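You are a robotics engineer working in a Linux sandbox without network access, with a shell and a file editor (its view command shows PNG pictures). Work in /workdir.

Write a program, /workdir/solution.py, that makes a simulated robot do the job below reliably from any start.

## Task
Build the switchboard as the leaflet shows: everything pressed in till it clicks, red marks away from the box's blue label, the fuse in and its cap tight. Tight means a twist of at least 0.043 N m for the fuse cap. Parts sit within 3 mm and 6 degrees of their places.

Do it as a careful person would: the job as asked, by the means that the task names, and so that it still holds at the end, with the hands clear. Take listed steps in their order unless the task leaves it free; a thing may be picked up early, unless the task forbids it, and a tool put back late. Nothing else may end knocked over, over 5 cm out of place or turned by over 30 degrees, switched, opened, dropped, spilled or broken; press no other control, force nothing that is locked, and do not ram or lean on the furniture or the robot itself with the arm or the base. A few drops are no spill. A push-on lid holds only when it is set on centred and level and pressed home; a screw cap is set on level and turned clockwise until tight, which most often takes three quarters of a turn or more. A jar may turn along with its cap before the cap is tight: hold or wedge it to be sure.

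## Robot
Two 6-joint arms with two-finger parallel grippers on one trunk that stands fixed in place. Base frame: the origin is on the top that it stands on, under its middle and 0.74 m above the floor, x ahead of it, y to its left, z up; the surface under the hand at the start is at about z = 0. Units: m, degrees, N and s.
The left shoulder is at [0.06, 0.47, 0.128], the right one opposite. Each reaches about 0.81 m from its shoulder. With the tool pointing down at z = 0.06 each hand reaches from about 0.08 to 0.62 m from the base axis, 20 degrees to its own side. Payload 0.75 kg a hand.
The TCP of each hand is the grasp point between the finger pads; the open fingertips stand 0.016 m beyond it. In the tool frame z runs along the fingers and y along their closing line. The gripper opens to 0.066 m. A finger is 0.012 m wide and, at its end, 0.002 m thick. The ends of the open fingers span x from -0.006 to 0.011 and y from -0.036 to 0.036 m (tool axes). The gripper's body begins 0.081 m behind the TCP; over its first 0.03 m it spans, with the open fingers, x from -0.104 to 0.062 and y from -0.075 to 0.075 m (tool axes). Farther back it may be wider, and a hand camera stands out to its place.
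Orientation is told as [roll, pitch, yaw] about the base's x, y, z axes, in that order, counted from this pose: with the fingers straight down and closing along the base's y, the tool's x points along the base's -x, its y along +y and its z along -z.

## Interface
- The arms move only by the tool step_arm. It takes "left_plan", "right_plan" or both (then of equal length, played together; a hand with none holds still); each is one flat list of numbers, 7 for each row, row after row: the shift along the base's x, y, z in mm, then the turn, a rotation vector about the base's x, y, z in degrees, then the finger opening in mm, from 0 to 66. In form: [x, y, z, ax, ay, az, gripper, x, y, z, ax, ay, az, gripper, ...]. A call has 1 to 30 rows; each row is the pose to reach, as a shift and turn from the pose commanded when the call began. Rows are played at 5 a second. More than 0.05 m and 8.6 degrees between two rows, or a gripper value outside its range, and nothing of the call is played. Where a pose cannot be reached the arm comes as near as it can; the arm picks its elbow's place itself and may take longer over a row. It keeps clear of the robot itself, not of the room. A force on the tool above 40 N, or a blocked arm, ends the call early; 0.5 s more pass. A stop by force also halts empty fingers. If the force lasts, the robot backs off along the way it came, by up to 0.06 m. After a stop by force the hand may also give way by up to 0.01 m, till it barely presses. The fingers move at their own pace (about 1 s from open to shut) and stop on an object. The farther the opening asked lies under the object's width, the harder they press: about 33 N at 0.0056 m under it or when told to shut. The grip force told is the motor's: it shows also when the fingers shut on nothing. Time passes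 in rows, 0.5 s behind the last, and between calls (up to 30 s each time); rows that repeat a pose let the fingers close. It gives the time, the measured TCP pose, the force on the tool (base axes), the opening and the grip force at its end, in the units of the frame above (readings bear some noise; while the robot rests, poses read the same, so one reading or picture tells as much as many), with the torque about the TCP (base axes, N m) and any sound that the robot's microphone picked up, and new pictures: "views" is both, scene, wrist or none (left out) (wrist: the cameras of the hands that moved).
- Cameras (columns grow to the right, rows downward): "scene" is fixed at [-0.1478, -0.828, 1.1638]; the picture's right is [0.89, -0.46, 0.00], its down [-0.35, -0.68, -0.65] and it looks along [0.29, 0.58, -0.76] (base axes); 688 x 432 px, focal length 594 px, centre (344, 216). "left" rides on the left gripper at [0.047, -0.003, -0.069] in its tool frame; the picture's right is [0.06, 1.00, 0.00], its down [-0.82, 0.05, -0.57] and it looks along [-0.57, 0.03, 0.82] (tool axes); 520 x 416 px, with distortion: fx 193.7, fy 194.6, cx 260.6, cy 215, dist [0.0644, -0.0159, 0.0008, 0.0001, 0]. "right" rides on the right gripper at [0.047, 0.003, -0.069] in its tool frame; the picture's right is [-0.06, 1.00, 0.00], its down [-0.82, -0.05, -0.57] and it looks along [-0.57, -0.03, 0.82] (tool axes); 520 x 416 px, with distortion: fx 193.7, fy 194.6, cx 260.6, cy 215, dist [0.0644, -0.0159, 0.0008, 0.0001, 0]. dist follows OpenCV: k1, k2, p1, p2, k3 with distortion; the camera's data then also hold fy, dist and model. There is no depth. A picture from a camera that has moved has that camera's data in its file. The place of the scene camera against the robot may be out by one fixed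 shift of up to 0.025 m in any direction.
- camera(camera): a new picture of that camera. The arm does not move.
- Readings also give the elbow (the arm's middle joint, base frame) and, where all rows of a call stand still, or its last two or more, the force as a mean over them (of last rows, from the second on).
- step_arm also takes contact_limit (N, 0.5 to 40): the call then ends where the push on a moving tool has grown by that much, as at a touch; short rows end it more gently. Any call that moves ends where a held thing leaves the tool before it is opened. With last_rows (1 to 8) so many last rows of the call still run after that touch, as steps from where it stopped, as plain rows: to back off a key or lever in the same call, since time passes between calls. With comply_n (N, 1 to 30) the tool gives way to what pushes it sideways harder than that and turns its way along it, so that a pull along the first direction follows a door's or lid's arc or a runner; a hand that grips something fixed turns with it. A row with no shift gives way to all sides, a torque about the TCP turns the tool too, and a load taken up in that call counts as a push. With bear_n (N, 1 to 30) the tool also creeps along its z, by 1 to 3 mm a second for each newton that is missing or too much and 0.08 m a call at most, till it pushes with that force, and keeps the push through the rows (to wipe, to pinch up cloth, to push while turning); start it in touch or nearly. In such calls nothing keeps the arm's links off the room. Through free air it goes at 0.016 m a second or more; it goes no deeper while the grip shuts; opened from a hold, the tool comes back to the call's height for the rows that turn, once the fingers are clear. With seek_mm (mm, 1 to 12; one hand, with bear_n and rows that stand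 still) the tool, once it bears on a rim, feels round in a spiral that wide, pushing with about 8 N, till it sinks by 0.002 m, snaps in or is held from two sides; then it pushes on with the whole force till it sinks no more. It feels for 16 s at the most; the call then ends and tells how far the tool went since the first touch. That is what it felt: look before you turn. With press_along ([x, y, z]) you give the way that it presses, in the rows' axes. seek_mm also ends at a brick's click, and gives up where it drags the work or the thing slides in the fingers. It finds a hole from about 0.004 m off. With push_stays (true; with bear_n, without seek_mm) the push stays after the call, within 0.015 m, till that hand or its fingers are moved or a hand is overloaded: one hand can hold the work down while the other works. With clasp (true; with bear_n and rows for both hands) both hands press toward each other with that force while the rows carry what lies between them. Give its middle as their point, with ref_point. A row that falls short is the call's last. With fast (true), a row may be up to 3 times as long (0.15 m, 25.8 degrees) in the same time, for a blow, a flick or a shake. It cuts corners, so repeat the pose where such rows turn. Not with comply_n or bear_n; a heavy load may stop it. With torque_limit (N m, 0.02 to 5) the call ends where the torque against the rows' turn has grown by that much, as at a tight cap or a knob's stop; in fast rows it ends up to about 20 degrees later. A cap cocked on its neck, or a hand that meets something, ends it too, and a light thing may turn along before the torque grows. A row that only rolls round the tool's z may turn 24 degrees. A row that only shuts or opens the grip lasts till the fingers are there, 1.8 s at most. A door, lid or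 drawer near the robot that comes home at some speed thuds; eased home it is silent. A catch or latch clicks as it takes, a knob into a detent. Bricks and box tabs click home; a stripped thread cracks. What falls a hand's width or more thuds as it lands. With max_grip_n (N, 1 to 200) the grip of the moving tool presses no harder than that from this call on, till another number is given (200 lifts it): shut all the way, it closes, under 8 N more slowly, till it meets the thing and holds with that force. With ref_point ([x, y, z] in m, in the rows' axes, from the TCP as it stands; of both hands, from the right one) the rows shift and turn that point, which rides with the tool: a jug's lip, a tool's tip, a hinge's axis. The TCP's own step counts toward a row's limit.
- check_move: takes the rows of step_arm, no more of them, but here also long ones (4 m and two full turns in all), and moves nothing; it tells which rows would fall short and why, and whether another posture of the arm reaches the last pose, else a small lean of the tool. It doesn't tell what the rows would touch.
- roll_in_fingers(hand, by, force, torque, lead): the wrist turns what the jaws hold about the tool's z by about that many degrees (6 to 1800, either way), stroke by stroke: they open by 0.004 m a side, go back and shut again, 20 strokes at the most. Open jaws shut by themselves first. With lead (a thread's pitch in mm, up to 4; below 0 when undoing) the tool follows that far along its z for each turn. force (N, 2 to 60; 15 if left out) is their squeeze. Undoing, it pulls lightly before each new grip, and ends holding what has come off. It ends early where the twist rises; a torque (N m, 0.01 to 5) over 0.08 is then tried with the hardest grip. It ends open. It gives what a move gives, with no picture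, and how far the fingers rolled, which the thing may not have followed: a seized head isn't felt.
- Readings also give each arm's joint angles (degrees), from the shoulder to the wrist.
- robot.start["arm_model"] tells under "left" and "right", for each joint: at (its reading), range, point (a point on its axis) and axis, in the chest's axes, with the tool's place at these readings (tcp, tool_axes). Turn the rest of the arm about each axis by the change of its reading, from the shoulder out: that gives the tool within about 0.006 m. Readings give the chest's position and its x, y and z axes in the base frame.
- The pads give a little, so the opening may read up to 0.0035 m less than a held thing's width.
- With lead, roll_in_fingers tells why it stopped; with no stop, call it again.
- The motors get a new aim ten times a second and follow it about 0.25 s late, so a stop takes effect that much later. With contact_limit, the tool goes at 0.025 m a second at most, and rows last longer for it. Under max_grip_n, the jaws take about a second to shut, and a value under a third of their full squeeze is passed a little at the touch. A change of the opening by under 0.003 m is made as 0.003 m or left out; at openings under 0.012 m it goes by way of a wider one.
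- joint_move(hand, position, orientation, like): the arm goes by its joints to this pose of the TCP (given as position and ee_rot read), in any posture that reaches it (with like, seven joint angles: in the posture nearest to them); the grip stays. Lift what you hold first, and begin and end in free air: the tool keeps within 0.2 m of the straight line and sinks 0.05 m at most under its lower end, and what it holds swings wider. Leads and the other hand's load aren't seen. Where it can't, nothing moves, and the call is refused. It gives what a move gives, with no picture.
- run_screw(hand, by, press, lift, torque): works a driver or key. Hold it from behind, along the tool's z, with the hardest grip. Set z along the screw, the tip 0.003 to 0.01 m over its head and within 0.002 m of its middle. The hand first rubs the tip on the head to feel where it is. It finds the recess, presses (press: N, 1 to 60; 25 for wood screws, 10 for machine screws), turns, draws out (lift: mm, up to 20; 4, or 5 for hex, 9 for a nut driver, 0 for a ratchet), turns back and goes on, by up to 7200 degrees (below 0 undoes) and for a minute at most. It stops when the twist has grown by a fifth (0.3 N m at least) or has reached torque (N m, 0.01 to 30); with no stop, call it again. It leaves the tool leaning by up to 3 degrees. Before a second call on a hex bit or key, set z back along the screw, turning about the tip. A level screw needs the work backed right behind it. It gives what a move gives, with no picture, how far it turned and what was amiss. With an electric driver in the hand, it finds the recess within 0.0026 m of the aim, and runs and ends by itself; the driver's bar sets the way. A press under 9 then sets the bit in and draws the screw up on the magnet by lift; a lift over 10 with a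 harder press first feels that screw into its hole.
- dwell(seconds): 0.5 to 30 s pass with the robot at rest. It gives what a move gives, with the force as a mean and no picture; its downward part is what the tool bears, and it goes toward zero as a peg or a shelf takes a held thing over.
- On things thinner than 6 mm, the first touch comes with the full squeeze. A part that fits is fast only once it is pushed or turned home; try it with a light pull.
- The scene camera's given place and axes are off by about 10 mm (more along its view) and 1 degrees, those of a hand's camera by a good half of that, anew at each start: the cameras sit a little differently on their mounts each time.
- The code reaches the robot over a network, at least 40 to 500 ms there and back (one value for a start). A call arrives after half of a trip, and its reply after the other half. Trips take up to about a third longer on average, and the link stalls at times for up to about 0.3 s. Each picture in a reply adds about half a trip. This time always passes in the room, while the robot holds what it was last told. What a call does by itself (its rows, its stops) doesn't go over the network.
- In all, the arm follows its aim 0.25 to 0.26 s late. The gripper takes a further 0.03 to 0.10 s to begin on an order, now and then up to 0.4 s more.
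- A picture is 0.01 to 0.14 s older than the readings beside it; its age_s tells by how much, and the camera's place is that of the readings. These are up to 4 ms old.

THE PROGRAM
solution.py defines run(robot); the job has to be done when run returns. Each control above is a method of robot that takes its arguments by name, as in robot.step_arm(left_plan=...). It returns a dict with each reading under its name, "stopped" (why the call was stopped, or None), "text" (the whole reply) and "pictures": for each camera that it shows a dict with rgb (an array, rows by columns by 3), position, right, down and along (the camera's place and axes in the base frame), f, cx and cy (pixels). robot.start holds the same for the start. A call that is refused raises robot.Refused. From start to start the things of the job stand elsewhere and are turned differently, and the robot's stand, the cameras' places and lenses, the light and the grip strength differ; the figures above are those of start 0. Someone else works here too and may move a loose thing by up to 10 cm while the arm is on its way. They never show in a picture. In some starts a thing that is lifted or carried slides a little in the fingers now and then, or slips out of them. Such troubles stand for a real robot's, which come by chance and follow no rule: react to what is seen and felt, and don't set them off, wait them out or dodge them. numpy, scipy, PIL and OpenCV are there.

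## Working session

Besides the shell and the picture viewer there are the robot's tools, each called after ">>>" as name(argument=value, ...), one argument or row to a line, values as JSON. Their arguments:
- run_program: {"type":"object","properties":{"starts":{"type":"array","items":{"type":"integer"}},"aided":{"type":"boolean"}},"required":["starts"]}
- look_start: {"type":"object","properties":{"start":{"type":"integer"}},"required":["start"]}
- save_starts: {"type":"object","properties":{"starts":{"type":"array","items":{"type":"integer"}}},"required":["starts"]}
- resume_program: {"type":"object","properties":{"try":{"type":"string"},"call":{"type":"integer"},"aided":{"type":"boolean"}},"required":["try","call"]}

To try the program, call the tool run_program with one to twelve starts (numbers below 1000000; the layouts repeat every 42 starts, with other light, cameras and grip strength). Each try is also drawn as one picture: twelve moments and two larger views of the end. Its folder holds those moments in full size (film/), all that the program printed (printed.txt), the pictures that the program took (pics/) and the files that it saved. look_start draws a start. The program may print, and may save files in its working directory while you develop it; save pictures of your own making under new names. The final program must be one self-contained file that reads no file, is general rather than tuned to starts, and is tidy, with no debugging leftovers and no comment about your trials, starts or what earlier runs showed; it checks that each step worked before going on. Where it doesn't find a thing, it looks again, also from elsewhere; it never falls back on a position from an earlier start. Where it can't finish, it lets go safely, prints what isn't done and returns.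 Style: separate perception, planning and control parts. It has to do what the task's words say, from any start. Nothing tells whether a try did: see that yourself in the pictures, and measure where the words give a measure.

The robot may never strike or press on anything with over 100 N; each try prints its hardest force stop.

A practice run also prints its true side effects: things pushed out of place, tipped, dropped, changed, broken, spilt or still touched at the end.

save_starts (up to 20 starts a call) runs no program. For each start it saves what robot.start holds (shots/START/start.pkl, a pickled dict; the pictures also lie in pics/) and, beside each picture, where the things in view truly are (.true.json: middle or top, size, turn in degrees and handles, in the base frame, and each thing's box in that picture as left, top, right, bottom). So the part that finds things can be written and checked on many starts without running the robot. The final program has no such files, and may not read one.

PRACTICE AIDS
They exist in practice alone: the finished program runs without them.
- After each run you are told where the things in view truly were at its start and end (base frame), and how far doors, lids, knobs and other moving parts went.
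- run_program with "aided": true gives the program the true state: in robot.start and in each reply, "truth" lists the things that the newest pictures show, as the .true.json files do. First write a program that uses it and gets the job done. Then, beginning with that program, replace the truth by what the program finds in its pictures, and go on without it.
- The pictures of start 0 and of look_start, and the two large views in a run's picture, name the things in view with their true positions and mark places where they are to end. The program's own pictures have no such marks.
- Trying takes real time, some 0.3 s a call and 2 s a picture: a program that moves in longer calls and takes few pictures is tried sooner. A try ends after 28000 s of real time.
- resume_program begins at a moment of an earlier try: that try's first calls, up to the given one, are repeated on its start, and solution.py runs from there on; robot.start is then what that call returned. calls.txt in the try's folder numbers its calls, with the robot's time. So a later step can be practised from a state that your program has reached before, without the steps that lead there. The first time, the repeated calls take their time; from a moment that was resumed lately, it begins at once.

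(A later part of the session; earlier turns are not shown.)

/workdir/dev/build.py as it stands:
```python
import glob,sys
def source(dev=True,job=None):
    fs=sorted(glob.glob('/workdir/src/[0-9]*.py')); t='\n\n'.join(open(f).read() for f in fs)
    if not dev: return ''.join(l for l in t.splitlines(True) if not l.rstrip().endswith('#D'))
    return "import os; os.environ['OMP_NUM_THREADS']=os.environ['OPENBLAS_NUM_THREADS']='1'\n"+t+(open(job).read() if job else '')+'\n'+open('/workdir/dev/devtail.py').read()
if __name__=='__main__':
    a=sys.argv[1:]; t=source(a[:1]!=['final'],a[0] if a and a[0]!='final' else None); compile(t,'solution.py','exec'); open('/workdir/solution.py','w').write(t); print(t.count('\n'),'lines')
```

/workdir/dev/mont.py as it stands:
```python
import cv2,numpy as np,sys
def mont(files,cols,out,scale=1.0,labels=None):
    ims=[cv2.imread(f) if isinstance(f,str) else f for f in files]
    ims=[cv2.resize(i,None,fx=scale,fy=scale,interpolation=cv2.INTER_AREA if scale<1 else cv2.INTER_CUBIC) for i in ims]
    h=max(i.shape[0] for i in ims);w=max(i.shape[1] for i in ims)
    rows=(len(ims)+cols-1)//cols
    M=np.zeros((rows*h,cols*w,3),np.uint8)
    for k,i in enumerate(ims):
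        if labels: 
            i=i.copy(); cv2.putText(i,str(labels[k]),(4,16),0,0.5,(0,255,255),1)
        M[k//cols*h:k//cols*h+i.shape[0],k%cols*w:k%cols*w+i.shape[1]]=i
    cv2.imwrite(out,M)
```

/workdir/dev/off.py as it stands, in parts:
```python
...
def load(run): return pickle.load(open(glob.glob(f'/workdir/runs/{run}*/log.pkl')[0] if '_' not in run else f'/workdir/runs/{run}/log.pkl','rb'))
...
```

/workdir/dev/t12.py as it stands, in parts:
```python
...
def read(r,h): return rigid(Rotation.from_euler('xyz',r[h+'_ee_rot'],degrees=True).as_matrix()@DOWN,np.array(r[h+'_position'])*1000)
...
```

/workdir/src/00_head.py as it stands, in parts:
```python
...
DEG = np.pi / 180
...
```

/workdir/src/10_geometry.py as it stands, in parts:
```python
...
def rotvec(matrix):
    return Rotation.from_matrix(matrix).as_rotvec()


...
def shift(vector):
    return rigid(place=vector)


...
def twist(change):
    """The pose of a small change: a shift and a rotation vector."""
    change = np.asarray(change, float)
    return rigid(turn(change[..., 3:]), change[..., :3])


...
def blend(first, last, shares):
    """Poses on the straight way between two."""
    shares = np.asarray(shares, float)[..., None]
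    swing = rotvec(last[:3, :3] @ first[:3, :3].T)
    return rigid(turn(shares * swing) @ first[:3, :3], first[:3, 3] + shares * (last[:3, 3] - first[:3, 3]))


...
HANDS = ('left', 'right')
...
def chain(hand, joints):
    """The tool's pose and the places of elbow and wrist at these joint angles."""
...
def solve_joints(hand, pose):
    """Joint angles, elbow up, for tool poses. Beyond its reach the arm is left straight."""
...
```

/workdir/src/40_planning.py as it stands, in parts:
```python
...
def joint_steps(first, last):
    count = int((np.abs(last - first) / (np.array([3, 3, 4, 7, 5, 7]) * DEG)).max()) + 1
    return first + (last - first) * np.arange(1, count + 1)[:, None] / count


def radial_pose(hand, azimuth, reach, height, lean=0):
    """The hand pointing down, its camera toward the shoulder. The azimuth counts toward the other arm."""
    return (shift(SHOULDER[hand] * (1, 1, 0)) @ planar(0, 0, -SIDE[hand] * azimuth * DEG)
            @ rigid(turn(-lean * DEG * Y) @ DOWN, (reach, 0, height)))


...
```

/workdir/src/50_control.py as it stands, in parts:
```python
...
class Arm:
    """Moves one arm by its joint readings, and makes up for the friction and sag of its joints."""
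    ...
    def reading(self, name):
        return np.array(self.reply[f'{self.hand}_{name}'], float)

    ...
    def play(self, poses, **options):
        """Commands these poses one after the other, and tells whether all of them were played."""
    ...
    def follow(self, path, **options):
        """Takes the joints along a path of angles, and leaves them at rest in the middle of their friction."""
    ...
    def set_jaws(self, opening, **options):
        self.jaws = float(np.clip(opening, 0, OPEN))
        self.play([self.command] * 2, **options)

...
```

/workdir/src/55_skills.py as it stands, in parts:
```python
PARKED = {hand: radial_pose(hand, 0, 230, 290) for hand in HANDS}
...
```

```bash
cd /workdir/dev; cat > t18.py <<'E'
exec(open('/workdir/dev/off.py').read())
for run in sys.argv[1:]:
  D=pickle.load(open(f'/workdir/runs/{run}/fric.pkl','rb'))
  for k in range(0,len(D),8):
    h,r,mode=D[k][:3]; B,Q,A=(np.array([d[i] for d in D[k:k+8]]) for i in (3,4,5))
    e=(A-Q)/DEG; way=np.sign(Q-B); p=chain(h,A)[0][:,:3,3]-chain(h,Q)[0][:,:3,3]
    print(h[0],r,f'{mode:8}','mean',e.mean(0),'sd',e.std(0),'over',((e-e.mean(0))*way).mean(0),'xyz sd',p.std(0))
E
python t18.py 016_start3 016_start5
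```

```text
l 560 jump     mean [ 0.09  0.45  0.04 -0.19 -0.16  0.  ] sd [0.12 0.44 1.01 0.04 0.64 0.16] over [-0.05 -0.12 -0.39  0.   -0.16 -0.09] xyz sd [0.92 1.38 3.32]
l 560 dither1  mean [ 0.08  0.4  -0.46 -0.18  0.14 -0.05] sd [0.06 0.21 0.57 0.07 0.43 0.07] over [ 0.03 -0.   -0.27 -0.   -0.19  0.04] xyz sd [0.66 0.77 3.88]
l 560 dither2  mean [ 0.06  0.39 -0.17 -0.23 -0.07  0.01] sd [0.04 0.27 0.47 0.07 0.32 0.07] over [ 0.03 -0.02  0.02  0.    0.09  0.04] xyz sd [0.62 0.36 3.36]
l 560 dither3  mean [ 0.05  0.49 -0.46 -0.13  0.05 -0.07] sd [0.06 0.36 0.92 0.04 0.46 0.11] over [-0.   -0.04  0.47  0.    0.33  0.02] xyz sd [0.94 1.05 4.47]
l 400 jump     mean [ 0.02  0.21  0.07 -0.18 -0.03 -0.05] sd [0.09 0.19 0.14 0.1  0.19 0.15] over [ 0.02 -0.05 -0.04  0.04  0.08  0.07] xyz sd [0.7  0.4  1.17]
l 400 dither1  mean [ 0.03  0.39  0.01 -0.14 -0.09 -0.07] sd [0.07 0.14 0.22 0.07 0.12 0.13] over [-0.01  0.01 -0.05  0.01 -0.02  0.  ] xyz sd [0.93 0.51 1.4 ]
l 400 dither2  mean [ 0.01  0.34  0.   -0.09 -0.13 -0.05] sd [0.09 0.12 0.14 0.06 0.07 0.08] over [0.01 0.01 0.02 0.02 0.03 0.  ] xyz sd [0.51 0.61 0.87]
l 400 dither3  mean [-0.    0.22  0.14 -0.13 -0.16 -0.  ] sd [0.06 0.13 0.16 0.07 0.12 0.12] over [-0.    0.01 -0.01 -0.01 -0.09 -0.11] xyz sd [0.49 0.57 0.86]
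r 560 jump     mean [ 0.14  0.03  0.01 -0.16 -0.06  0.08] sd [0.09 0.28 0.3  0.06 0.18 0.09] over [ 0.01 -0.2   0.19  0.    0.13 -0.  ] xyz sd [0.61 0.75 3.45]
r 560 dither1  mean [ 0.14  0.27  0.03 -0.17 -0.11  0.14] sd [0.08 0.2  0.43 0.08 0.25 0.1 ] over [ 0.04 -0.    0.29  0.    0.11  0.03] xyz sd [0.39 0.99 2.19]
r 560 dither2  mean [ 0.12  0.08 -0.04 -0.23 -0.03  0.12] sd [0.06 0.11 0.7  0.04 0.41 0.1 ] over [ 0.01  0.02 -0.17  0.   -0.02  0.02] xyz sd [0.72 0.85 3.87]
r 560 dither3  mean [ 0.1   0.16  0.17 -0.2  -0.21  0.13] sd [0.08 0.24 0.24 0.06 0.19 0.09] over [ 0.04 -0.09  0.15  0.    0.09  0.02] xyz sd [0.8  0.58 3.1 ]
r 400 jump     mean [-0.01  0.18 -0.02 -0.11  0.1   0.03] sd [0.11 0.1  0.14 0.08 0.14 0.09] over [-0.02 -0.04 -0.    0.02  0.01  0.03] xyz sd [0.66 0.54 0.91]
r 400 dither1  mean [ 0.11  0.19 -0.06 -0.16  0.06  0.07] sd [0.08 0.17 0.18 0.07 0.14 0.11] over [-0.06  0.06  0.05  0.    0.06 -0.07] xyz sd [0.84 0.55 1.69]
r 400 dither2  mean [ 0.05  0.06 -0.05 -0.12  0.22 -0.04] sd [0.08 0.08 0.17 0.08 0.12 0.14] over [-0.05 -0.04 -0.05 -0.   -0.02 -0.04] xyz sd [0.69 0.53 1.09]
r 400 dither3  mean [ 0.    0.25 -0.19 -0.11  0.13  0.02] sd [0.07 0.12 0.27 0.09 0.19 0.15] over [-0.01  0.06  0.11  0.    0.09  0.01] xyz sd [0.79 0.51 1.7 ]
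l 560 jump     mean [-0.01  0.14 -0.06 -0.04  0.06 -0.  ] sd [0.06 0.26 0.33 0.05 0.29 0.06] over [ 0.01 -0.18  0.21  0.01  0.18  0.  ] xyz sd [0.49 0.43 2.82]
l 560 dither1  mean [-0.02  0.11 -0.1  -0.1   0.01 -0.06] sd [0.04 0.15 0.3  0.07 0.27 0.12] over [-0.01 -0.09 -0.02  0.02  0.1  -0.06] xyz sd [0.53 0.68 1.84]
l 560 dither2  mean [ 0.01  0.22 -0.18 -0.11  0.07  0.02] sd [0.04 0.21 0.18 0.05 0.2  0.12] over [-0.02 -0.13  0.05 -0.    0.07  0.02] xyz sd [0.45 0.58 2.5 ]
l 560 dither3  mean [-0.01  0.18 -0.15 -0.09  0.09  0.03] sd [0.05 0.21 0.19 0.08 0.21 0.12] over [-0.02 -0.15  0.01 -0.   -0.09 -0.02] xyz sd [0.42 0.42 2.17]
l 400 jump     mean [-0.13  0.23 -0.09  0.13  0.12 -0.11] sd [0.05 0.15 0.21 0.03 0.12 0.17] over [-0.   -0.07 -0.16  0.    0.02  0.11] xyz sd [0.83 0.74 0.6 ]
l 400 dither1  mean [-0.01  0.21 -0.06  0.02  0.06 -0.01] sd [0.04 0.06 0.06 0.06 0.11 0.12] over [ 0.    0.01 -0.02  0.03  0.07  0.07] xyz sd [0.23 0.5  0.37]
l 400 dither2  mean [-0.01  0.15  0.03 -0.03  0.08  0.05] sd [0.04 0.07 0.09 0.07 0.12 0.14] over [-0.01 -0.03 -0.04  0.01  0.03  0.08] xyz sd [0.31 0.36 0.23]
l 400 dither3  mean [-0.04  0.16  0.07  0.07 -0.04 -0.02] sd [0.07 0.07 0.08 0.05 0.1  0.09] over [-0.02 -0.01  0.01  0.01  0.01 -0.  ] xyz sd [0.51 0.5  0.26]
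r 560 jump     mean [ 0.04 -0.04  0.83 -0.08 -0.67  0.03] sd [0.05 0.27 0.11 0.04 0.2  0.11] over [ 0.03 -0.24  0.02  0.01  0.16 -0.04] xyz sd [0.36 0.56 2.64]
r 560 dither1  mean [ 0.08 -0.13  0.48 -0.15 -0.53  0.05] sd [0.05 0.11 0.16 0.06 0.19 0.08] over [-0.02 -0.04  0.04  0.02 -0.03 -0.02] xyz sd [0.37 0.33 1.28]
r 560 dither2  mean [ 0.09 -0.05  0.62 -0.14 -0.58  0.06] sd [0.04 0.21 0.27 0.09 0.21 0.11] over [-0.01 -0.12 -0.04 -0.    0.04 -0.04] xyz sd [0.23 0.48 2.3 ]
r 560 dither3  mean [ 0.11  0.08  0.57 -0.22 -0.61  0.15] sd [0.06 0.24 0.17 0.08 0.19 0.06] over [ 0.01 -0.2   0.12  0.02  0.14  0.  ] xyz sd [0.36 0.26 3.13]
r 400 jump     mean [ 0.12  0.26  0.09 -0.16 -0.33  0.12] sd [0.06 0.18 0.15 0.06 0.18 0.19] over [ 0.03 -0.06 -0.03  0.    0.03 -0.01] xyz sd [0.51 0.37 0.83]
r 400 dither1  mean [ 0.13  0.25  0.12 -0.2  -0.31  0.11] sd [0.05 0.04 0.1  0.04 0.15 0.06] over [ 0.04  0.01 -0.05 -0.   -0.07  0.03] xyz sd [0.23 0.41 0.41]
r 400 dither2  mean [ 0.17  0.19  0.12 -0.22 -0.24  0.21] sd [0.03 0.04 0.08 0.07 0.09 0.11] over [-0.01  0.    0.02 -0.   -0.02  0.04] xyz sd [0.41 0.51 0.42]
r 400 dither3  mean [ 0.13  0.24  0.07 -0.16 -0.3   0.18] sd [0.03 0.08 0.1  0.05 0.06 0.16] over [ 0.    0.01  0.03 -0.   -0.02  0.05] xyz sd [0.43 0.29 0.4 ]
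```

```bash
cd /workdir; cat > dev/x_stiff.py <<'E'

def run(robot):
    out=[]
    arms={h:Arm(robot,h) for h in HANDS}
    for h,a in arms.items(): a.follow(joint_steps(a.joints,solve_joints(h,PARKED[h])))
    h='right'; a=arms[h]; a.set_jaws(0)
    for r,az,lean,side in ((400,-15,0,0),(520,-12,0,0),(400,-15,15,0),(400,-15,0,12),(560,-12,25,0)):
        T=radial_pose(h,az,r,110,lean)@twist([0,0,0,side*DEG,0,0])
        a.follow(joint_steps(a.joints,solve_joints(h,T)))
        a.follow(solve_joints(h,blend(T,shift(-90*Z)@T,np.linspace(.1,1,10))))
        C=a.command
        for dz in range(0,100,5):
            ok=a.play([shift(-dz*Z)@C]*3); out.append((r,lean,side,solve_joints(h,a.command),a.joints,a.reading('wrist_force'),a.reading('torque'),a.reading('joint angles')))
            if not ok or a.reading('wrist_force')[2]>28: break
        a.play([C,T])
    pickle.dump(out,open('stiff.pkl','wb'))
E
python dev/build.py dev/x_stiff.py; cat > dev/t19.py <<'E'
exec(open('/workdir/dev/off.py').read())
D=pickle.load(open(f'/workdir/runs/{sys.argv[1]}/stiff.pkl','rb'))
for r,lean,side,c,q,F,M,ja in D:
    T=chain('right',q)[0]; N=chain('right',q+1e-6*np.eye(6))[0]
    J=np.c_[(N[:,:3,3]-T[:3,3])/1000,rotvec(N[:,:3,:3]@T[:3,:3].T)]/1e-6
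    tau=J@np.r_[F,M]
    print(r,lean,side,T[:3,3].round(1),F,'defl',(q-c)/DEG,'tau',tau)
E
```

```text
1683 lines
```

>>> run_program(
  starts=[5],
)

```text
start 5: the program ran to its end; ended at 181 s after 118 calls; force stops 0; side effects: none; picture: runs/017_start5/film.png
truly, at the start (base frame, m): switchboard box middle [0.353, 0.07, 0.02], turned 175.0 degrees; cartridge fuse middle [0.347, -0.294, 0.021], turned -79.0 degrees; switch module middle [0.291, 0.268, 0.011], turned 0.0 degrees; socket module middle [0.056, -0.309, 0.016], turned 53.0 degrees; switch module middle [0.065, 0.314, 0.011], turned 156.0 degrees; socket module middle [0.159, -0.228, 0.016], turned -155.0 degrees; fuse holder module middle [0.311, 0.393, 0.011], turned -130.0 degrees; pilot light module middle [0.117, 0.041, 0.01], turned 153.0 degrees; switch module middle [0.175, 0.126, 0.011], turned -63.0 degrees; bell push module middle [0.374, 0.405, 0.01], turned 5.0 degrees; fan regulator module middle [0.253, -0.184, 0.021], turned -44.0 degrees; regulator knob middle [0.215, -0.009, 0.008], turned -176.0 degrees; fuse cap middle [0.232, -0.057, 0.009], turned 136.0 degrees; cover frame middle [0.435, 0.261, 0.004], turned 66.0 degrees; cover frame middle [0.408, -0.158, 0.004], turned -143.0 degrees; switchboard leaflet middle [0.619, 0.055, 0.133], turned -90.0 degrees
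truly, at the end (base frame, m): switchboard box middle [0.353, 0.07, 0.02], turned 175.0 degrees; switch module middle [0.291, 0.268, 0.011], turned 0.0 degrees; socket module middle [0.056, -0.309, 0.016], turned 53.0 degrees; switch module middle [0.065, 0.314, 0.011], turned 156.0 degrees; socket module middle [0.159, -0.228, 0.016], turned -155.0 degrees; fuse holder module middle [0.311, 0.393, 0.011], turned -130.0 degrees; pilot light module middle [0.117, 0.041, 0.01], turned 153.0 degrees; switch module middle [0.175, 0.126, 0.011], turned -63.0 degrees; bell push module middle [0.374, 0.405, 0.01], turned 5.0 degrees; fan regulator module middle [0.253, -0.184, 0.021], turned -44.0 degrees; regulator knob middle [0.215, -0.009, 0.008], turned -176.0 degrees; fuse cap middle [0.232, -0.057, 0.009], turned 136.0 degrees; cover frame middle [0.435, 0.261, 0.004], turned 66.0 degrees; cover frame middle [0.408, -0.158, 0.004], turned -143.0 degrees; lamp oil bowl middle [0.33, 0.565, 0.012], turned -90.0 degrees; wide lamp collar middle [0.21, 0.57, 0.006], turned -90.0 degrees
```

```bash
cd /workdir/dev; python t19.py 017_start5
```

```text
400 0 0 [ 446.8 -574.1   19.7] [ 0.6  0.  -0.7] defl [ 0.03  0.88  0.65 -0.29 -0.53  0.32] tau [ 0.07  0.25 -0.01 -0.01 -0.08 -0.01]
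400 0 0 [ 448.3 -574.5   19.4] [-0.5 -0.1  1.1] defl [ 0.04  0.36  0.41 -0.29 -0.27  0.32] tau [-0.08 -0.31 -0.02 -0.03  0.17 -0.01]
400 0 0 [ 449.5 -574.9   15.6] [1.3 0.3 1.4] defl [ 0.02  0.33  0.19 -0.29 -0.22  0.32] tau [ 0.26 -0.59 -0.68  0.07 -0.13 -0.01]
400 0 0 [ 449.2 -574.6   10.2] [ 0.  -0.7  1.4] defl [ 0.05  0.38  0.2  -0.3  -0.18  0.35] tau [-0.27 -0.48 -0.3  -0.12  0.07 -0.  ]
400 0 0 [ 449.4 -574.6    5.1] [0.6 0.3 2. ] defl [ 0.06  0.37  0.23 -0.3  -0.31  0.36] tau [ 0.21 -0.8  -0.61  0.04 -0.04 -0.03]
400 0 0 [ 449.2 -574.6   -0. ] [ 0.1 -0.3  1. ] defl [ 0.06  0.36  0.28 -0.31 -0.34  0.36] tau [-0.1  -0.36 -0.24 -0.06  0.03 -0.01]
400 0 0 [ 449.3 -575.    -4.7] [ 0.6 -0.5  2.3] defl [ 0.    0.37  0.2  -0.31 -0.27  0.32] tau [-0.11 -0.93 -0.73 -0.07 -0.06 -0.02]
400 0 0 [ 449.1 -574.5   -9.9] [ 0.7 -0.6  1.6] defl [ 0.07  0.35  0.28 -0.31 -0.34  0.38] tau [-0.14 -0.66 -0.6  -0.09 -0.08 -0.02]
400 0 0 [ 449.3 -574.6  -14.8] [ 0.8 -0.7  1.2] defl [ 0.06  0.38  0.21 -0.32 -0.29  0.38] tau [-0.16 -0.52 -0.56 -0.11 -0.1  -0.03]
400 0 0 [ 449.3 -574.7  -20. ] [ 0.2 -1.2  0.8] defl [ 0.04  0.41  0.2  -0.32 -0.32  0.38] tau [-0.47 -0.27 -0.25 -0.16  0.03  0.02]
400 0 0 [ 449.1 -574.6  -24.7] [ 0.4 -1.   1.9] defl [ 0.05  0.4   0.15 -0.32 -0.15  0.39] tau [-0.31 -0.75 -0.57 -0.18 -0.02 -0.04]
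400 0 0 [ 449.3 -575.4  -29.3] [ 1.2 -0.2  2.5] defl [-0.05  0.32  0.2  -0.33 -0.32  0.29] tau [ 0.07 -1.07 -0.92  0.02 -0.12 -0.02]
400 0 0 [ 449.2 -577.2  -33.9] [ 1.6 -2.7  4. ] defl [-0.3   0.32  0.09 -0.33 -0.21  0.24] tau [-0.89 -1.83 -1.65 -0.2  -0.31  0.01]
400 0 0 [ 448.9 -579.1  -38.4] [-1.1 -3.1  5.2] defl [-0.53  0.24  0.1  -0.47 -0.25  0.23] tau [-1.28 -1.82 -0.8  -0.37  0.27 -0.05]
400 0 0 [ 449.4 -580.9  -42.1] [ 2.3 -4.   6.2] defl [-0.75  0.07  0.09 -0.47 -0.36  0.1 ] tau [-1.26 -2.76 -2.4  -0.29 -0.38 -0.03]
400 0 0 [ 449.  -582.5  -48.2] [-0.3 -5.7  3.8] defl [-0.99  0.27  0.   -0.48 -0.38 -0.03] tau [-2.17 -1.51 -1.1  -0.61 -0.02 -0.07]
400 0 0 [ 448.5 -582.8  -53. ] [ 0.6 -2.9  3.5] defl [-1.05  0.24  0.01 -0.48 -0.25 -0.08] tau [-0.99 -1.43 -1.08 -0.22 -0.06 -0.06]
400 0 0 [ 448.6 -582.7  -58. ] [ 0.9 -4.9  3.8] defl [-1.03  0.25 -0.02 -0.49 -0.24 -0.05] tau [-1.71 -1.73 -1.51 -0.49 -0.24 -0.08]
400 0 0 [ 448.8 -582.9  -63.2] [ 0.8 -3.7  3.9] defl [-1.05  0.31 -0.08 -0.5  -0.24 -0.06] tau [-1.3  -1.68 -1.32 -0.3  -0.13 -0.04]
400 0 0 [ 448.5 -582.8  -67.7] [ 2.  -3.7  4.2] defl [-1.05  0.2  -0.01 -0.5  -0.2  -0.05] tau [-1.16 -2.02 -1.85 -0.22 -0.35 -0.04]
520 0 0 [ 569.7 -578.9   20.6] [0.7 0.4 0.5] defl [ 0.12  1.23  0.21 -0.38  0.15  0.12] tau [ 0.3  -0.24 -0.24  0.15 -0.04 -0.02]
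520 0 0 [ 571.6 -579.3   20.5] [ 1.5 -0.3  0.9] defl [ 0.12  0.86 -0.1  -0.38  0.23  0.13] tau [ 0.01 -0.5  -0.58  0.01 -0.17 -0.  ]
520 0 0 [ 572.  -578.8   17.3] [-0.7  1.1  1. ] defl [ 0.15  0.66 -0.09 -0.27  0.22  0.22] tau [ 0.49 -0.36  0.05  0.18  0.24 -0.  ]
520 0 0 [ 572.1 -579.    12.4] [1.  0.  0.8] defl [ 0.13  0.69 -0.17 -0.27  0.27  0.2 ] tau [ 0.11 -0.47 -0.46  0.02 -0.13 -0.  ]
520 0 0 [ 571.6 -578.6    6.5] [-1.   1.   1.3] defl [ 0.16  0.65  0.08 -0.28  0.05  0.24] tau [ 0.41 -0.46  0.07  0.11  0.31 -0.01]
520 0 0 [ 571.7 -578.9    3.4] [0.1 0.2 1.6] defl [ 0.13  0.47  0.03 -0.28  0.19  0.21] tau [ 0.09 -0.74 -0.36  0.03  0.09  0.02]
520 0 0 [ 571.7 -579.    -2.1] [0.9 0.4 1.6] defl [ 0.12  0.53  0.03 -0.28  0.13  0.1 ] tau [ 0.28 -0.83 -0.59  0.12 -0.05  0.02]
520 0 0 [ 571.9 -579.    -7.1] [-0.1  0.1  1.6] defl [ 0.12  0.57 -0.06 -0.28  0.17  0.11] tau [ 0.06 -0.77 -0.36  0.01  0.07 -0.02]
520 0 0 [ 571.8 -578.9  -12.4] [ 1.3 -0.1  0.7] defl [ 0.13  0.66 -0.15 -0.28  0.29  0.13] tau [ 0.06 -0.43 -0.49  0.01 -0.14  0.03]
520 0 0 [ 571.8 -579.   -17.1] [ 0.  -0.3  1.4] defl [ 0.12  0.64 -0.19 -0.28  0.34  0.12] tau [-0.14 -0.66 -0.33 -0.11  0.06 -0.01]
520 0 0 [ 572.  -579.   -21.8] [ 0.5 -0.1  2. ] defl [ 0.09  0.59 -0.16 -0.17  0.26  0.04] tau [ 0.03 -1.   -0.59 -0.04  0.02 -0.03]
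520 0 0 [ 571.4 -578.7  -27.5] [ 0.5 -0.3  1.5] defl [ 0.11  0.61 -0.05 -0.17  0.22  0.06] tau [-0.12 -0.73 -0.45 -0.05  0.02  0.02]
520 0 0 [ 571.5 -579.1  -32.3] [0.7 0.1 1.7] defl [ 0.07  0.57 -0.01 -0.17  0.13  0.02] tau [ 0.13 -0.9  -0.59  0.02 -0.04 -0.  ]
520 0 0 [ 571.8 -578.9  -37. ] [ 1.2 -0.3  1.4] defl [ 0.09  0.6  -0.13 -0.17  0.22  0.05] tau [-0.04 -0.87 -0.73 -0.01 -0.18  0.02]
520 0 0 [ 571.5 -579.4  -41.4] [-0.1 -0.8  2.5] defl [ 0.03  0.51 -0.09 -0.18  0.26  0.09] tau [-0.4  -1.17 -0.55 -0.13  0.13 -0.02]
520 0 0 [ 571.4 -581.   -47.3] [ 1.  -1.1  1.8] defl [-0.1   0.65 -0.17 -0.29  0.21  0.01] tau [-0.43 -1.04 -0.78 -0.13 -0.14 -0.02]
520 0 0 [ 571.  -581.6  -52.8] [-0.2 -1.3  2.1] defl [-0.18  0.73 -0.22 -0.29  0.27 -0.06] tau [-0.68 -0.96 -0.44 -0.17  0.13 -0.01]
520 0 0 [ 571.2 -581.3  -57. ] [ 0.5 -0.7  0.8] defl [-0.14  0.61 -0.16 -0.29  0.24 -0.02] tau [-0.24 -0.4  -0.29 -0.1   0.01 -0.06]
520 0 0 [ 571.  -581.2  -62.6] [ 0.7 -1.3  1.6] defl [-0.13  0.64 -0.1  -0.29  0.14 -0.01] tau [-0.56 -0.88 -0.62 -0.14 -0.06 -0.03]
520 0 0 [ 571.1 -581.3  -67. ] [ 0.4 -1.1  1.3] defl [-0.14  0.61 -0.16 -0.3   0.24 -0.01] tau [-0.49 -0.66 -0.42 -0.15  0.01 -0.03]
400 15 0 [ 445.8 -574.1   18.7] [ 0.8 -0.8 -1.1] defl [ 0.09  1.02  0.57 -0.51 -0.22  0.41] tau [-0.24  0.42  0.02 -0.06 -0.04  0.01]
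400 15 0 [ 448.5 -574.7   19.6] [0.8 0.8 0.6] defl [ 0.1   0.38  0.26 -0.52 -0.07  0.45] tau [ 0.4  -0.19 -0.27  0.14 -0.03  0.  ]
400 15 0 [ 449.2 -575.    15.6] [ 0.9 -0.2  2.1] defl [ 0.09  0.34  0.1  -0.53  0.03  0.44] tau [ 0.01 -0.84 -0.83  0.03 -0.18  0.02]
400 15 0 [ 449.1 -575.1   10.6] [ 0.5 -1.4  1.7] defl [ 0.07  0.33  0.11 -0.53  0.03  0.43] tau [-0.52 -0.69 -0.71 -0.1  -0.16  0.03]
400 15 0 [ 448.6 -574.8    5.1] [1.2 0.  1.3] defl [ 0.09  0.33  0.25 -0.56 -0.11  0.48] tau [ 0.14 -0.56 -0.71  0.04 -0.18 -0.  ]
400 15 0 [ 448.9 -574.8   -0. ] [0.2 0.  1.1] defl [ 0.11  0.39  0.18 -0.58 -0.1   0.52] tau [ 0.02 -0.33 -0.24  0.01  0.04  0.  ]
400 15 0 [ 448.8 -575.    -4.9] [1.1 0.  0. ] defl [ 0.07  0.38  0.18 -0.58 -0.08  0.48] tau [ 0.13 -0.   -0.29  0.05 -0.07  0.  ]
400 15 0 [ 449.7 -575.1  -10.1] [1.5 0.1 1.4] defl [ 0.09  0.53 -0.03 -0.61 -0.03  0.54] tau [ 0.17 -0.61 -0.79  0.07 -0.2   0.03]
400 15 0 [ 449.7 -575.1  -14.3] [ 0.3 -0.7  1.6] defl [ 0.09  0.42 -0.07 -0.62  0.11  0.55] tau [-0.24 -0.62 -0.51 -0.02 -0.08  0.01]
400 15 0 [ 449.7 -575.2  -19. ] [-0.3 -0.7  0.8] defl [ 0.08  0.36 -0.01 -0.64  0.02  0.55] tau [-0.34 -0.19 -0.04 -0.02  0.1   0.04]
400 15 0 [ 450.3 -576.2  -22.9] [ 0.9 -1.3  3.6] defl [ 0.02  0.25 -0.08 -0.92  0.    0.85] tau [-0.41 -1.45 -1.23 -0.02 -0.25  0.03]
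400 15 0 [ 450.6 -578.9  -27. ] [ 1.2 -3.   6.4] defl [-0.35  0.16 -0.1  -0.91 -0.19  0.78] tau [-1.01 -2.65 -2.19 -0.12 -0.49  0.02]
400 15 0 [ 450.6 -581.1  -30.8] [-1.6 -3.4 10.1] defl [-0.65  0.02 -0.18 -0.93 -0.07  0.82] tau [-1.43 -3.59 -1.85 -0.16 -0.04  0.01]
400 15 0 [ 451.4 -583.6  -34. ] [-1.  -4.5 12.2] defl [-0.96 -0.18 -0.24 -0.96 -0.21  0.84] tau [-1.72 -4.51 -2.64 -0.2  -0.25 -0.02]
400 15 0 [ 450.3 -586.3  -40.5] [ 1.2 -6.3  7.2] defl [-1.34  0.06 -0.3  -1.13 -0.19  0.82] tau [-2.19 -3.   -2.58 -0.29 -0.54 -0.02]
400 15 0 [ 449.1 -586.7  -46.6] [ 1.4 -6.4  5. ] defl [-1.42  0.16 -0.2  -1.32 -0.19  0.83] tau [-2.16 -2.2  -2.17 -0.34 -0.49 -0.07]
400 15 0 [ 448.6 -586.8  -51.8] [ 0.5 -6.   4.7] defl [-1.46  0.16 -0.17 -1.34 -0.12  0.82] tau [-2.12 -1.95 -1.7  -0.3  -0.32 -0.05]
400 15 0 [ 448.5 -586.7  -57.8] [ 0.5 -5.9  5.9] defl [-1.45  0.33 -0.22 -1.41 -0.14  0.9 ] tau [-2.06 -2.48 -1.98 -0.33 -0.41 -0.08]
400 15 0 [ 448.5 -586.8  -62.1] [ 0.2 -5.5  5.5] defl [-1.46  0.19 -0.15 -1.45 -0.17  0.94] tau [-1.96 -2.24 -1.69 -0.27 -0.31 -0.05]
400 15 0 [ 448.2 -586.9  -66.4] [-5.6 -5.6 13.5] defl [-1.49  0.07 -0.17 -1.48  0.07  0.94] tau [-2.28 -4.44 -1.06 -0.16  0.26 -0.17]
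400 0 12 [ 446.1 -574.1   19.6] [-2.  -0.3 -0.3] defl [ 0.08  1.16  0.41 -0.28 -0.    0.43] tau [-0.25  0.2   0.65 -0.08  0.25 -0.04]
400 0 12 [ 447.4 -574.4   19.4] [-1.   0.2  1.2] defl [ 0.03  0.69  0.05 -0.12  0.49  0.19] tau [-0.04 -0.27  0.19 -0.    0.31 -0.01]
400 0 12 [ 448.9 -574.2   15.1] [ 0.2 -0.4  1.4] defl [ 0.06  0.67 -0.1  -0.05  0.35  0.21] tau [-0.17 -0.51 -0.35 -0.08  0.06  0.02]
400 0 12 [ 449.9 -574.4   11. ] [0.6 0.7 1. ] defl [ 0.06  0.67 -0.31 -0.05  0.44  0.09] tau [ 0.3  -0.37 -0.33  0.13 -0.02  0.02]
400 0 12 [ 449.7 -574.2    5.7] [0.8 0.7 1.6] defl [ 0.08  0.73 -0.36 -0.01  0.54  0.17] tau [ 0.34 -0.6  -0.5   0.06 -0.01 -0.01]
400 0 12 [ 449.6 -574.1    0.8] [-0.1  0.1  1.1] defl [ 0.09  0.66 -0.26 -0.05  0.42  0.23] tau [-0.02 -0.35 -0.14  0.03  0.11  0.03]
400 0 12 [ 450.3 -574.3   -4. ] [ 0.9 -0.4  1. ] defl [ 0.08  0.8  -0.55  0.02  0.66  0.12] tau [-0.07 -0.4  -0.47 -0.06 -0.05 -0.02]
400 0 12 [ 449.5 -574.3   -8.9] [1.2 0.7 1.3] defl [ 0.06  0.67 -0.36  0.01  0.6   0.12] tau [ 0.37 -0.54 -0.58  0.11 -0.11  0.  ]
400 0 12 [ 450.  -574.2  -14.1] [ 0.7 -0.3  1.2] defl [ 0.09  0.72 -0.4  -0.02  0.5   0.19] tau [-0.06 -0.48 -0.45 -0.08 -0.02 -0.  ]
400 0 12 [ 450.1 -575.9  -17.7] [ 0.7 -1.5  3.5] defl [-0.09  0.51 -0.36 -0.2   0.45  0.04] tau [-0.54 -1.42 -1.02 -0.26  0.01  0.  ]
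400 0 12 [ 450.5 -578.5  -20.7] [ 0.4 -2.7  7. ] defl [-0.39  0.29 -0.47 -0.33  0.54 -0.19] tau [-1.01 -2.76 -1.71 -0.47  0.13 -0.04]
400 0 12 [ 450.5 -582.   -24.5] [ 0.  -4.4  9. ] defl [-0.82  0.21 -0.61 -0.46  0.65 -0.36] tau [-1.72 -3.53 -2.07 -0.67  0.24 -0.05]
400 0 12 [ 450.7 -584.6  -28.7] [ 1.  -5.1 11.7] defl [-1.12  0.13 -0.66 -0.63  0.59 -0.32] tau [-1.86 -4.71 -3.   -0.77  0.12 -0.09]
400 0 12 [ 451.3 -586.9  -31.7] [ 1.6 -5.3 13.7] defl [-1.42 -0.13 -0.7  -0.69  0.54 -0.57] tau [-1.86 -5.6  -3.65 -0.75  0.02 -0.1 ]
400 0 12 [ 451.5 -589.4  -35.4] [-0.1 -7.  17.3] defl [-1.7  -0.29 -0.73 -0.86  0.53 -0.62] tau [-2.68 -6.76 -3.79 -0.98  0.43 -0.16]
400 0 12 [ 451.1 -592.7  -41.7] [ 3.1 -8.7 11. ] defl [-2.13 -0.02 -0.89 -1.    0.5  -0.73] tau [-2.98 -4.75 -3.75 -1.02 -0.18 -0.15]
400 0 12 [ 449.2 -593.6  -49.2] [ 2.9 -8.7  6.4] defl [-2.36  0.18 -0.63 -0.94  0.21 -0.74] tau [-2.97 -3.02 -2.83 -1.   -0.27 -0.14]
400 0 12 [ 448.4 -593.6  -54.9] [ 1.4 -9.1  6.1] defl [-2.38  0.2  -0.49 -0.96  0.12 -0.82] tau [-3.31 -2.71 -2.23 -1.02 -0.01 -0.12]
400 0 12 [ 448.6 -593.9  -56. ] [-3.6 -9.  18.3] defl [-2.47 -0.37 -0.48 -0.7   0.52 -1.19] tau [-3.62 -6.96 -2.9  -0.73  0.57 -0.33]
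400 0 12 [ 450.  -593.9  -56.2] [-6.5 -7.4 25.4] defl [-2.47 -1.08 -0.44 -0.5   0.7  -2.09] tau [-3.1  -9.41 -3.2  -0.29  0.78 -0.53]
560 25 0 [ 609.4 -587.1   19.8] [ 1.6 -0.8 -0.5] defl [ 0.03  1.4   0.41 -0.33 -0.2   0.12] tau [-0.28  0.06 -0.42  0.   -0.3   0.05]
560 25 0 [ 610.4 -587.2   20.5] [2.  0.2 0.6] defl [ 0.06  0.9   0.22 -0.43  0.1   0.33] tau [ 0.36 -0.46 -0.75  0.07 -0.31 -0.01]
560 25 0 [ 611.7 -587.5   20.3] [1.4 1.1 1.3] defl [ 0.06  0.49  0.08 -0.43  0.14  0.33] tau [ 0.76 -0.75 -0.72  0.16 -0.22  0.01]
560 25 0 [ 612.1 -587.5   15.1] [0.5 0.4 1.9] defl [ 0.07  0.58 -0.05 -0.45  0.18  0.36] tau [ 0.27 -1.02 -0.7   0.05 -0.14  0.  ]
560 25 0 [ 611.2 -587.4    9.1] [0.1 0.5 1.5] defl [ 0.06  0.57  0.15 -0.45  0.08  0.35] tau [ 0.28 -0.76 -0.43  0.04 -0.04  0.  ]
560 25 0 [ 611.4 -587.4    4.8] [0.9 0.5 1.9] defl [ 0.06  0.54  0.05 -0.46  0.22  0.37] tau [ 0.38 -1.07 -0.82  0.09 -0.21  0.01]
560 25 0 [ 611.5 -587.4   -0.1] [ 0.7 -1.   1.5] defl [ 0.06  0.52  0.1  -0.47  0.08  0.38] tau [-0.49 -0.85 -0.7  -0.07 -0.18  0.02]
560 25 0 [ 611.4 -587.3   -5.3] [0.4 1.3 1.2] defl [ 0.07  0.57  0.03 -0.49  0.21  0.41] tau [ 0.77 -0.55 -0.31  0.13  0.02 -0.01]
560 25 0 [ 611.3 -587.4   -9.8] [ 0.8 -0.5  0.9] defl [ 0.06  0.51  0.02 -0.49  0.28  0.4 ] tau [-0.19 -0.51 -0.49 -0.04 -0.12  0.  ]
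560 25 0 [ 611.5 -587.5  -15.2] [-0.3 -1.5  2.7] defl [ 0.05  0.56  0.05 -0.49  0.1   0.4 ] tau [-0.86 -1.44 -0.83 -0.16 -0.16 -0.  ]
560 25 0 [ 610.7 -587.3  -20.4] [1.2 0.  1.4] defl [ 0.06  0.49  0.19 -0.5   0.12  0.42] tau [ 0.15 -0.85 -0.77  0.02 -0.22 -0.01]
560 25 0 [ 611.  -587.3  -25. ] [-0.6  0.9  1.9] defl [ 0.06  0.47  0.18 -0.52  0.06  0.44] tau [ 0.46 -0.85 -0.26  0.05  0.07 -0.03]
560 25 0 [ 610.9 -587.5  -30.1] [ 0.6 -0.5  2. ] defl [ 0.04  0.48  0.18 -0.51  0.04  0.41] tau [-0.22 -1.14 -0.81 -0.01 -0.2   0.03]
560 25 0 [ 610.5 -587.2  -37. ] [0.1 0.1 1.2] defl [ 0.06  0.73  0.03 -0.55  0.24  0.47] tau [ 0.1  -0.6  -0.33  0.02 -0.03 -0.01]
560 25 0 [ 611.  -587.4  -41.1] [-0.1 -0.2  1.4] defl [ 0.05  0.69 -0.06 -0.55  0.28  0.46] tau [-0.16 -0.65 -0.31  0.03  0.02  0.05]
560 25 0 [ 611.1 -587.3  -45.5] [0.2 0.  1. ] defl [ 0.07  0.58  0.09 -0.57  0.04  0.5 ] tau [ 0.02 -0.51 -0.31 -0.02 -0.04 -0.01]
560 25 0 [ 610.8 -587.3  -50.9] [0.5 0.3 1.7] defl [ 0.06  0.65 -0.03 -0.58  0.29  0.5 ] tau [ 0.19 -0.92 -0.59  0.05 -0.11  0.03]
560 25 0 [ 610.8 -587.3  -55.2] [ 0.7 -0.1  1.7] defl [ 0.06  0.55  0.05 -0.59  0.21  0.51] tau [ 0.05 -0.98 -0.7  -0.03 -0.17 -0.03]
560 25 0 [ 610.7 -587.1  -60.2] [-1.3  0.2  4.8] defl [ 0.08  0.53  0.08 -0.63  0.2   0.57] tau [ 0.01 -2.24 -0.82  0.04  0.03 -0.  ]
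560 25 0 [ 612.2 -587.5  -59.8] [-6.5  0.8 12.9] defl [ 0.05 -0.01  0.01 -0.5   0.41  0.34] tau [-0.06 -5.84 -1.48  0.06  0.23 -0.08]
```

```bash
cd /workdir; sed -i 's/((400,-15,0,0),(520,-12,0,0),(400,-15,15,0),(400,-15,0,12),(560,-12,25,0))/((300,0,0,0),(540,2,0,0),(400,0,15,0),(400,0,0,12),(560,2,25,0))/; s/for dz in range(0,100,5)/for dz in range(0,90,6)/' dev/x_stiff.py; python dev/build.py dev/x_stiff.py
```

```text
1683 lines
```

>>> run_program(
  starts=[5],
)

```text
start 5: the program ran to its end; ended at 84 s after 44 calls; force stops 1, the hardest at 47 N; side effects: none; picture: runs/018_start5/film.png
truly, at the start (base frame, m): switchboard box middle [0.353, 0.07, 0.02], turned 175.0 degrees; cartridge fuse middle [0.347, -0.294, 0.021], turned -79.0 degrees; switch module middle [0.291, 0.268, 0.011], turned 0.0 degrees; socket module middle [0.056, -0.309, 0.016], turned 53.0 degrees; switch module middle [0.065, 0.314, 0.011], turned 156.0 degrees; socket module middle [0.159, -0.228, 0.016], turned -155.0 degrees; fuse holder module middle [0.311, 0.393, 0.011], turned -130.0 degrees; pilot light module middle [0.117, 0.041, 0.01], turned 153.0 degrees; switch module middle [0.175, 0.126, 0.011], turned -63.0 degrees; bell push module middle [0.374, 0.405, 0.01], turned 5.0 degrees; fan regulator module middle [0.253, -0.184, 0.021], turned -44.0 degrees; regulator knob middle [0.215, -0.009, 0.008], turned -176.0 degrees; fuse cap middle [0.232, -0.057, 0.009], turned 136.0 degrees; cover frame middle [0.435, 0.261, 0.004], turned 66.0 degrees; cover frame middle [0.408, -0.158, 0.004], turned -143.0 degrees; switchboard leaflet middle [0.619, 0.055, 0.133], turned -90.0 degrees
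truly, at the end (base frame, m): switchboard box middle [0.353, 0.07, 0.02], turned 175.0 degrees; switch module middle [0.291, 0.268, 0.011], turned 0.0 degrees; socket module middle [0.056, -0.309, 0.016], turned 53.0 degrees; switch module middle [0.065, 0.314, 0.011], turned 156.0 degrees; socket module middle [0.159, -0.228, 0.016], turned -155.0 degrees; fuse holder module middle [0.311, 0.393, 0.011], turned -130.0 degrees; pilot light module middle [0.117, 0.041, 0.01], turned 153.0 degrees; switch module middle [0.175, 0.126, 0.011], turned -63.0 degrees; bell push module middle [0.374, 0.405, 0.01], turned 5.0 degrees; fan regulator module middle [0.253, -0.184, 0.021], turned -44.0 degrees; regulator knob middle [0.215, -0.009, 0.008], turned -176.0 degrees; fuse cap middle [0.232, -0.057, 0.009], turned 136.0 degrees; cover frame middle [0.435, 0.261, 0.004], turned 66.0 degrees; cover frame middle [0.408, -0.158, 0.004], turned -143.0 degrees; lamp oil bowl middle [0.33, 0.565, 0.012], turned -90.0 degrees; wide lamp collar middle [0.21, 0.57, 0.006], turned -90.0 degrees
```

```bash
cd /workdir/dev; python t19.py 018_start5
```

```text
300 0 0 [ 359.9 -470.2   18.6] [ 1.8  0.7 -1.2] defl [ 0.21  1.06  0.38 -0.4  -0.21  0.22] tau [ 0.19  0.2  -0.43  0.12 -0.32  0.02]
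300 0 0 [ 362.3 -470.    17.3] [ 0.  -0.1  1.1] defl [ 0.25  0.34  0.15 -0.41 -0.06  0.37] tau [-0.06 -0.23 -0.14  0.01  0.1   0.03]
300 0 0 [ 362.6 -470.1   16. ] [-9.1 -0.4 25. ] defl [ 0.23 -0.35 -0.14 -0.41  0.81  0.36] tau [-0.13 -6.05 -1.3  -0.06  2.26  0.01]
300 0 0 [ 362.6 -470.5   16.3] [-1.3  0.6  0.6] defl [0. 0. 0. 0. 0. 0.] tau [ 0.17 -0.04  0.4   0.05  0.26  0.01]
540 0 0 [ 602.1 -451.6   23.4] [ 0.1  0.1 -0.6] defl [ 0.03  1.14 -0.4  -0.13  0.08  0.09] tau [ 0.08  0.26  0.09 -0.   -0.08 -0.03]
540 0 0 [ 603.6 -451.5   23.5] [ 1.7 -0.3  1.2] defl [ 0.03  0.7  -0.79 -0.13  0.41  0.09] tau [-0.22 -0.68 -0.67 -0.08 -0.19  0.03]
540 0 0 [ 603.8 -451.4   19.2] [0.6 1.2 1.6] defl [ 0.    0.4  -0.55 -0.02  0.18  0.04] tau [ 0.64 -0.84 -0.55  0.22 -0.03  0.  ]
540 0 0 [ 603.4 -451.5   16. ] [-1.2 -0.3 11.1] defl [-0.    0.11 -0.57 -0.02  0.49  0.03] tau [-0.11 -5.61 -2.6  -0.09  0.48 -0.03]
540 0 0 [ 603.3 -451.5   16. ] [-5.2  0.3 17.6] defl [-0.   -0.58 -0.47 -0.02  0.78  0.03] tau [ 0.27 -8.58 -3.25  0.1   1.35 -0.01]
540 0 0 [ 603.2 -451.5   15.9] [-9.  -1.1 21. ] defl [-0.   -1.2  -0.49 -0.02  1.21  0.03] tau [-0.39 -9.89 -3.05 -0.18  2.18 -0.04]
540 0 0 [ 603.2 -451.4   15.8] [-17.3   0.   30.5] defl [ 0.01 -1.65 -0.82 -0.02  2.    0.05] tau [  0.34 -13.96  -3.28   0.12   3.94  -0.02]
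400 15 0 [ 459.3 -469.7   21. ] [ 0.   0.3 -0.3] defl [ 0.17  0.51  0.04 -0.35 -0.08  0.36] tau [ 0.09  0.03 -0.01  0.08 -0.07  0.04]
400 15 0 [ 460.7 -469.6   19. ] [-1.2 -0.5  0.8] defl [ 0.18  0.13 -0.34 -0.37  0.49  0.39] tau [-0.23 -0.08  0.35 -0.01  0.3   0.04]
400 15 0 [ 461.9 -470.    17. ] [-7.6 -1.1 15.3] defl [ 0.13 -0.41 -0.42 -0.41  0.6   0.47] tau [-0.43 -5.   -0.99 -0.14  0.94 -0.02]
400 15 0 [ 461.8 -470.    16.8] [-16.8  -0.4  29.7] defl [ 0.14 -1.31 -0.43 -0.42  1.22  0.48] tau [-0.13 -9.55 -1.2  -0.1   2.1  -0.04]
400 0 12 [ 460.6 -470.1   21.4] [ 1.5 -0.6 -0.1] defl [ 0.06  0.59 -0.07 -0.06 -0.27 -0.23] tau [-0.27 -0.04 -0.43 -0.14 -0.19  0.01]
400 0 12 [ 462.5 -469.6   20.6] [0.2 1.  1. ] defl [ 0.05 -0.12 -0.16  0.08 -0.31 -0.32] tau [ 0.37 -0.34 -0.27  0.15  0.01  0.01]
400 0 12 [ 462.7 -469.2   16.4] [0.3 0.7 7.9] defl [ 0.15 -0.27 -0.31  0.02  0.03 -0.25] tau [ 0.21 -3.02 -1.86 -0.09  0.15  0.03]
400 0 12 [ 462.6 -468.9   16.2] [-7.2  1.7 21.3] defl [ 0.26 -1.09 -0.32 -0.03  0.59 -0.23] tau [ 0.61 -7.32 -2.12 -0.08  1.85 -0.01]
400 0 12 [ 462.6 -468.7   15.9] [-12.6   1.4  33.3] defl [ 0.34 -1.8  -0.48 -0.02  1.36 -0.42] tau [  0.5  -11.3   -2.78  -0.31   3.19  -0.06]
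560 25 0 [ 620.2 -450.6   21.1] [-0.3 -1.3  0.5] defl [-0.    0.86  0.07 -0.09 -0.18  0.2 ] tau [-0.71 -0.3  -0.12 -0.19 -0.04 -0.03]
560 25 0 [ 621.5 -450.5   20. ] [-0.3 -0.6  0.3] defl [ 0.    0.51 -0.28 -0.1   0.21  0.22] tau [-0.33 -0.    0.13 -0.1   0.16 -0.02]
560 25 0 [ 622.9 -450.5   17.2] [-0.6  0.1  4.5] defl [-0.04  0.29 -0.44  0.11  0.2   0.  ] tau [ 0.05 -2.31 -1.21 -0.01 -0.12 -0.  ]
560 25 0 [ 622.9 -450.5   16.9] [-12.2  -0.5  16.3] defl [-0.04 -0.3  -0.58  0.11  0.83  0.01] tau [-0.04 -7.46 -1.3  -0.07  1.13 -0.03]
560 25 0 [ 622.8 -450.5   16.8] [-17.6  -1.1  22.5] defl [-0.04 -1.06 -0.37  0.11  0.98  0.01] tau [ -0.27 -10.19  -1.52  -0.08   1.68  -0.02]
560 25 0 [ 623.8 -450.2   16.8] [-23.5  -1.1  28.4] defl [-0.01 -1.65 -0.48  0.07  1.28  0.06] tau [ -0.18 -12.78  -1.56  -0.04   2.26   0.01]
```

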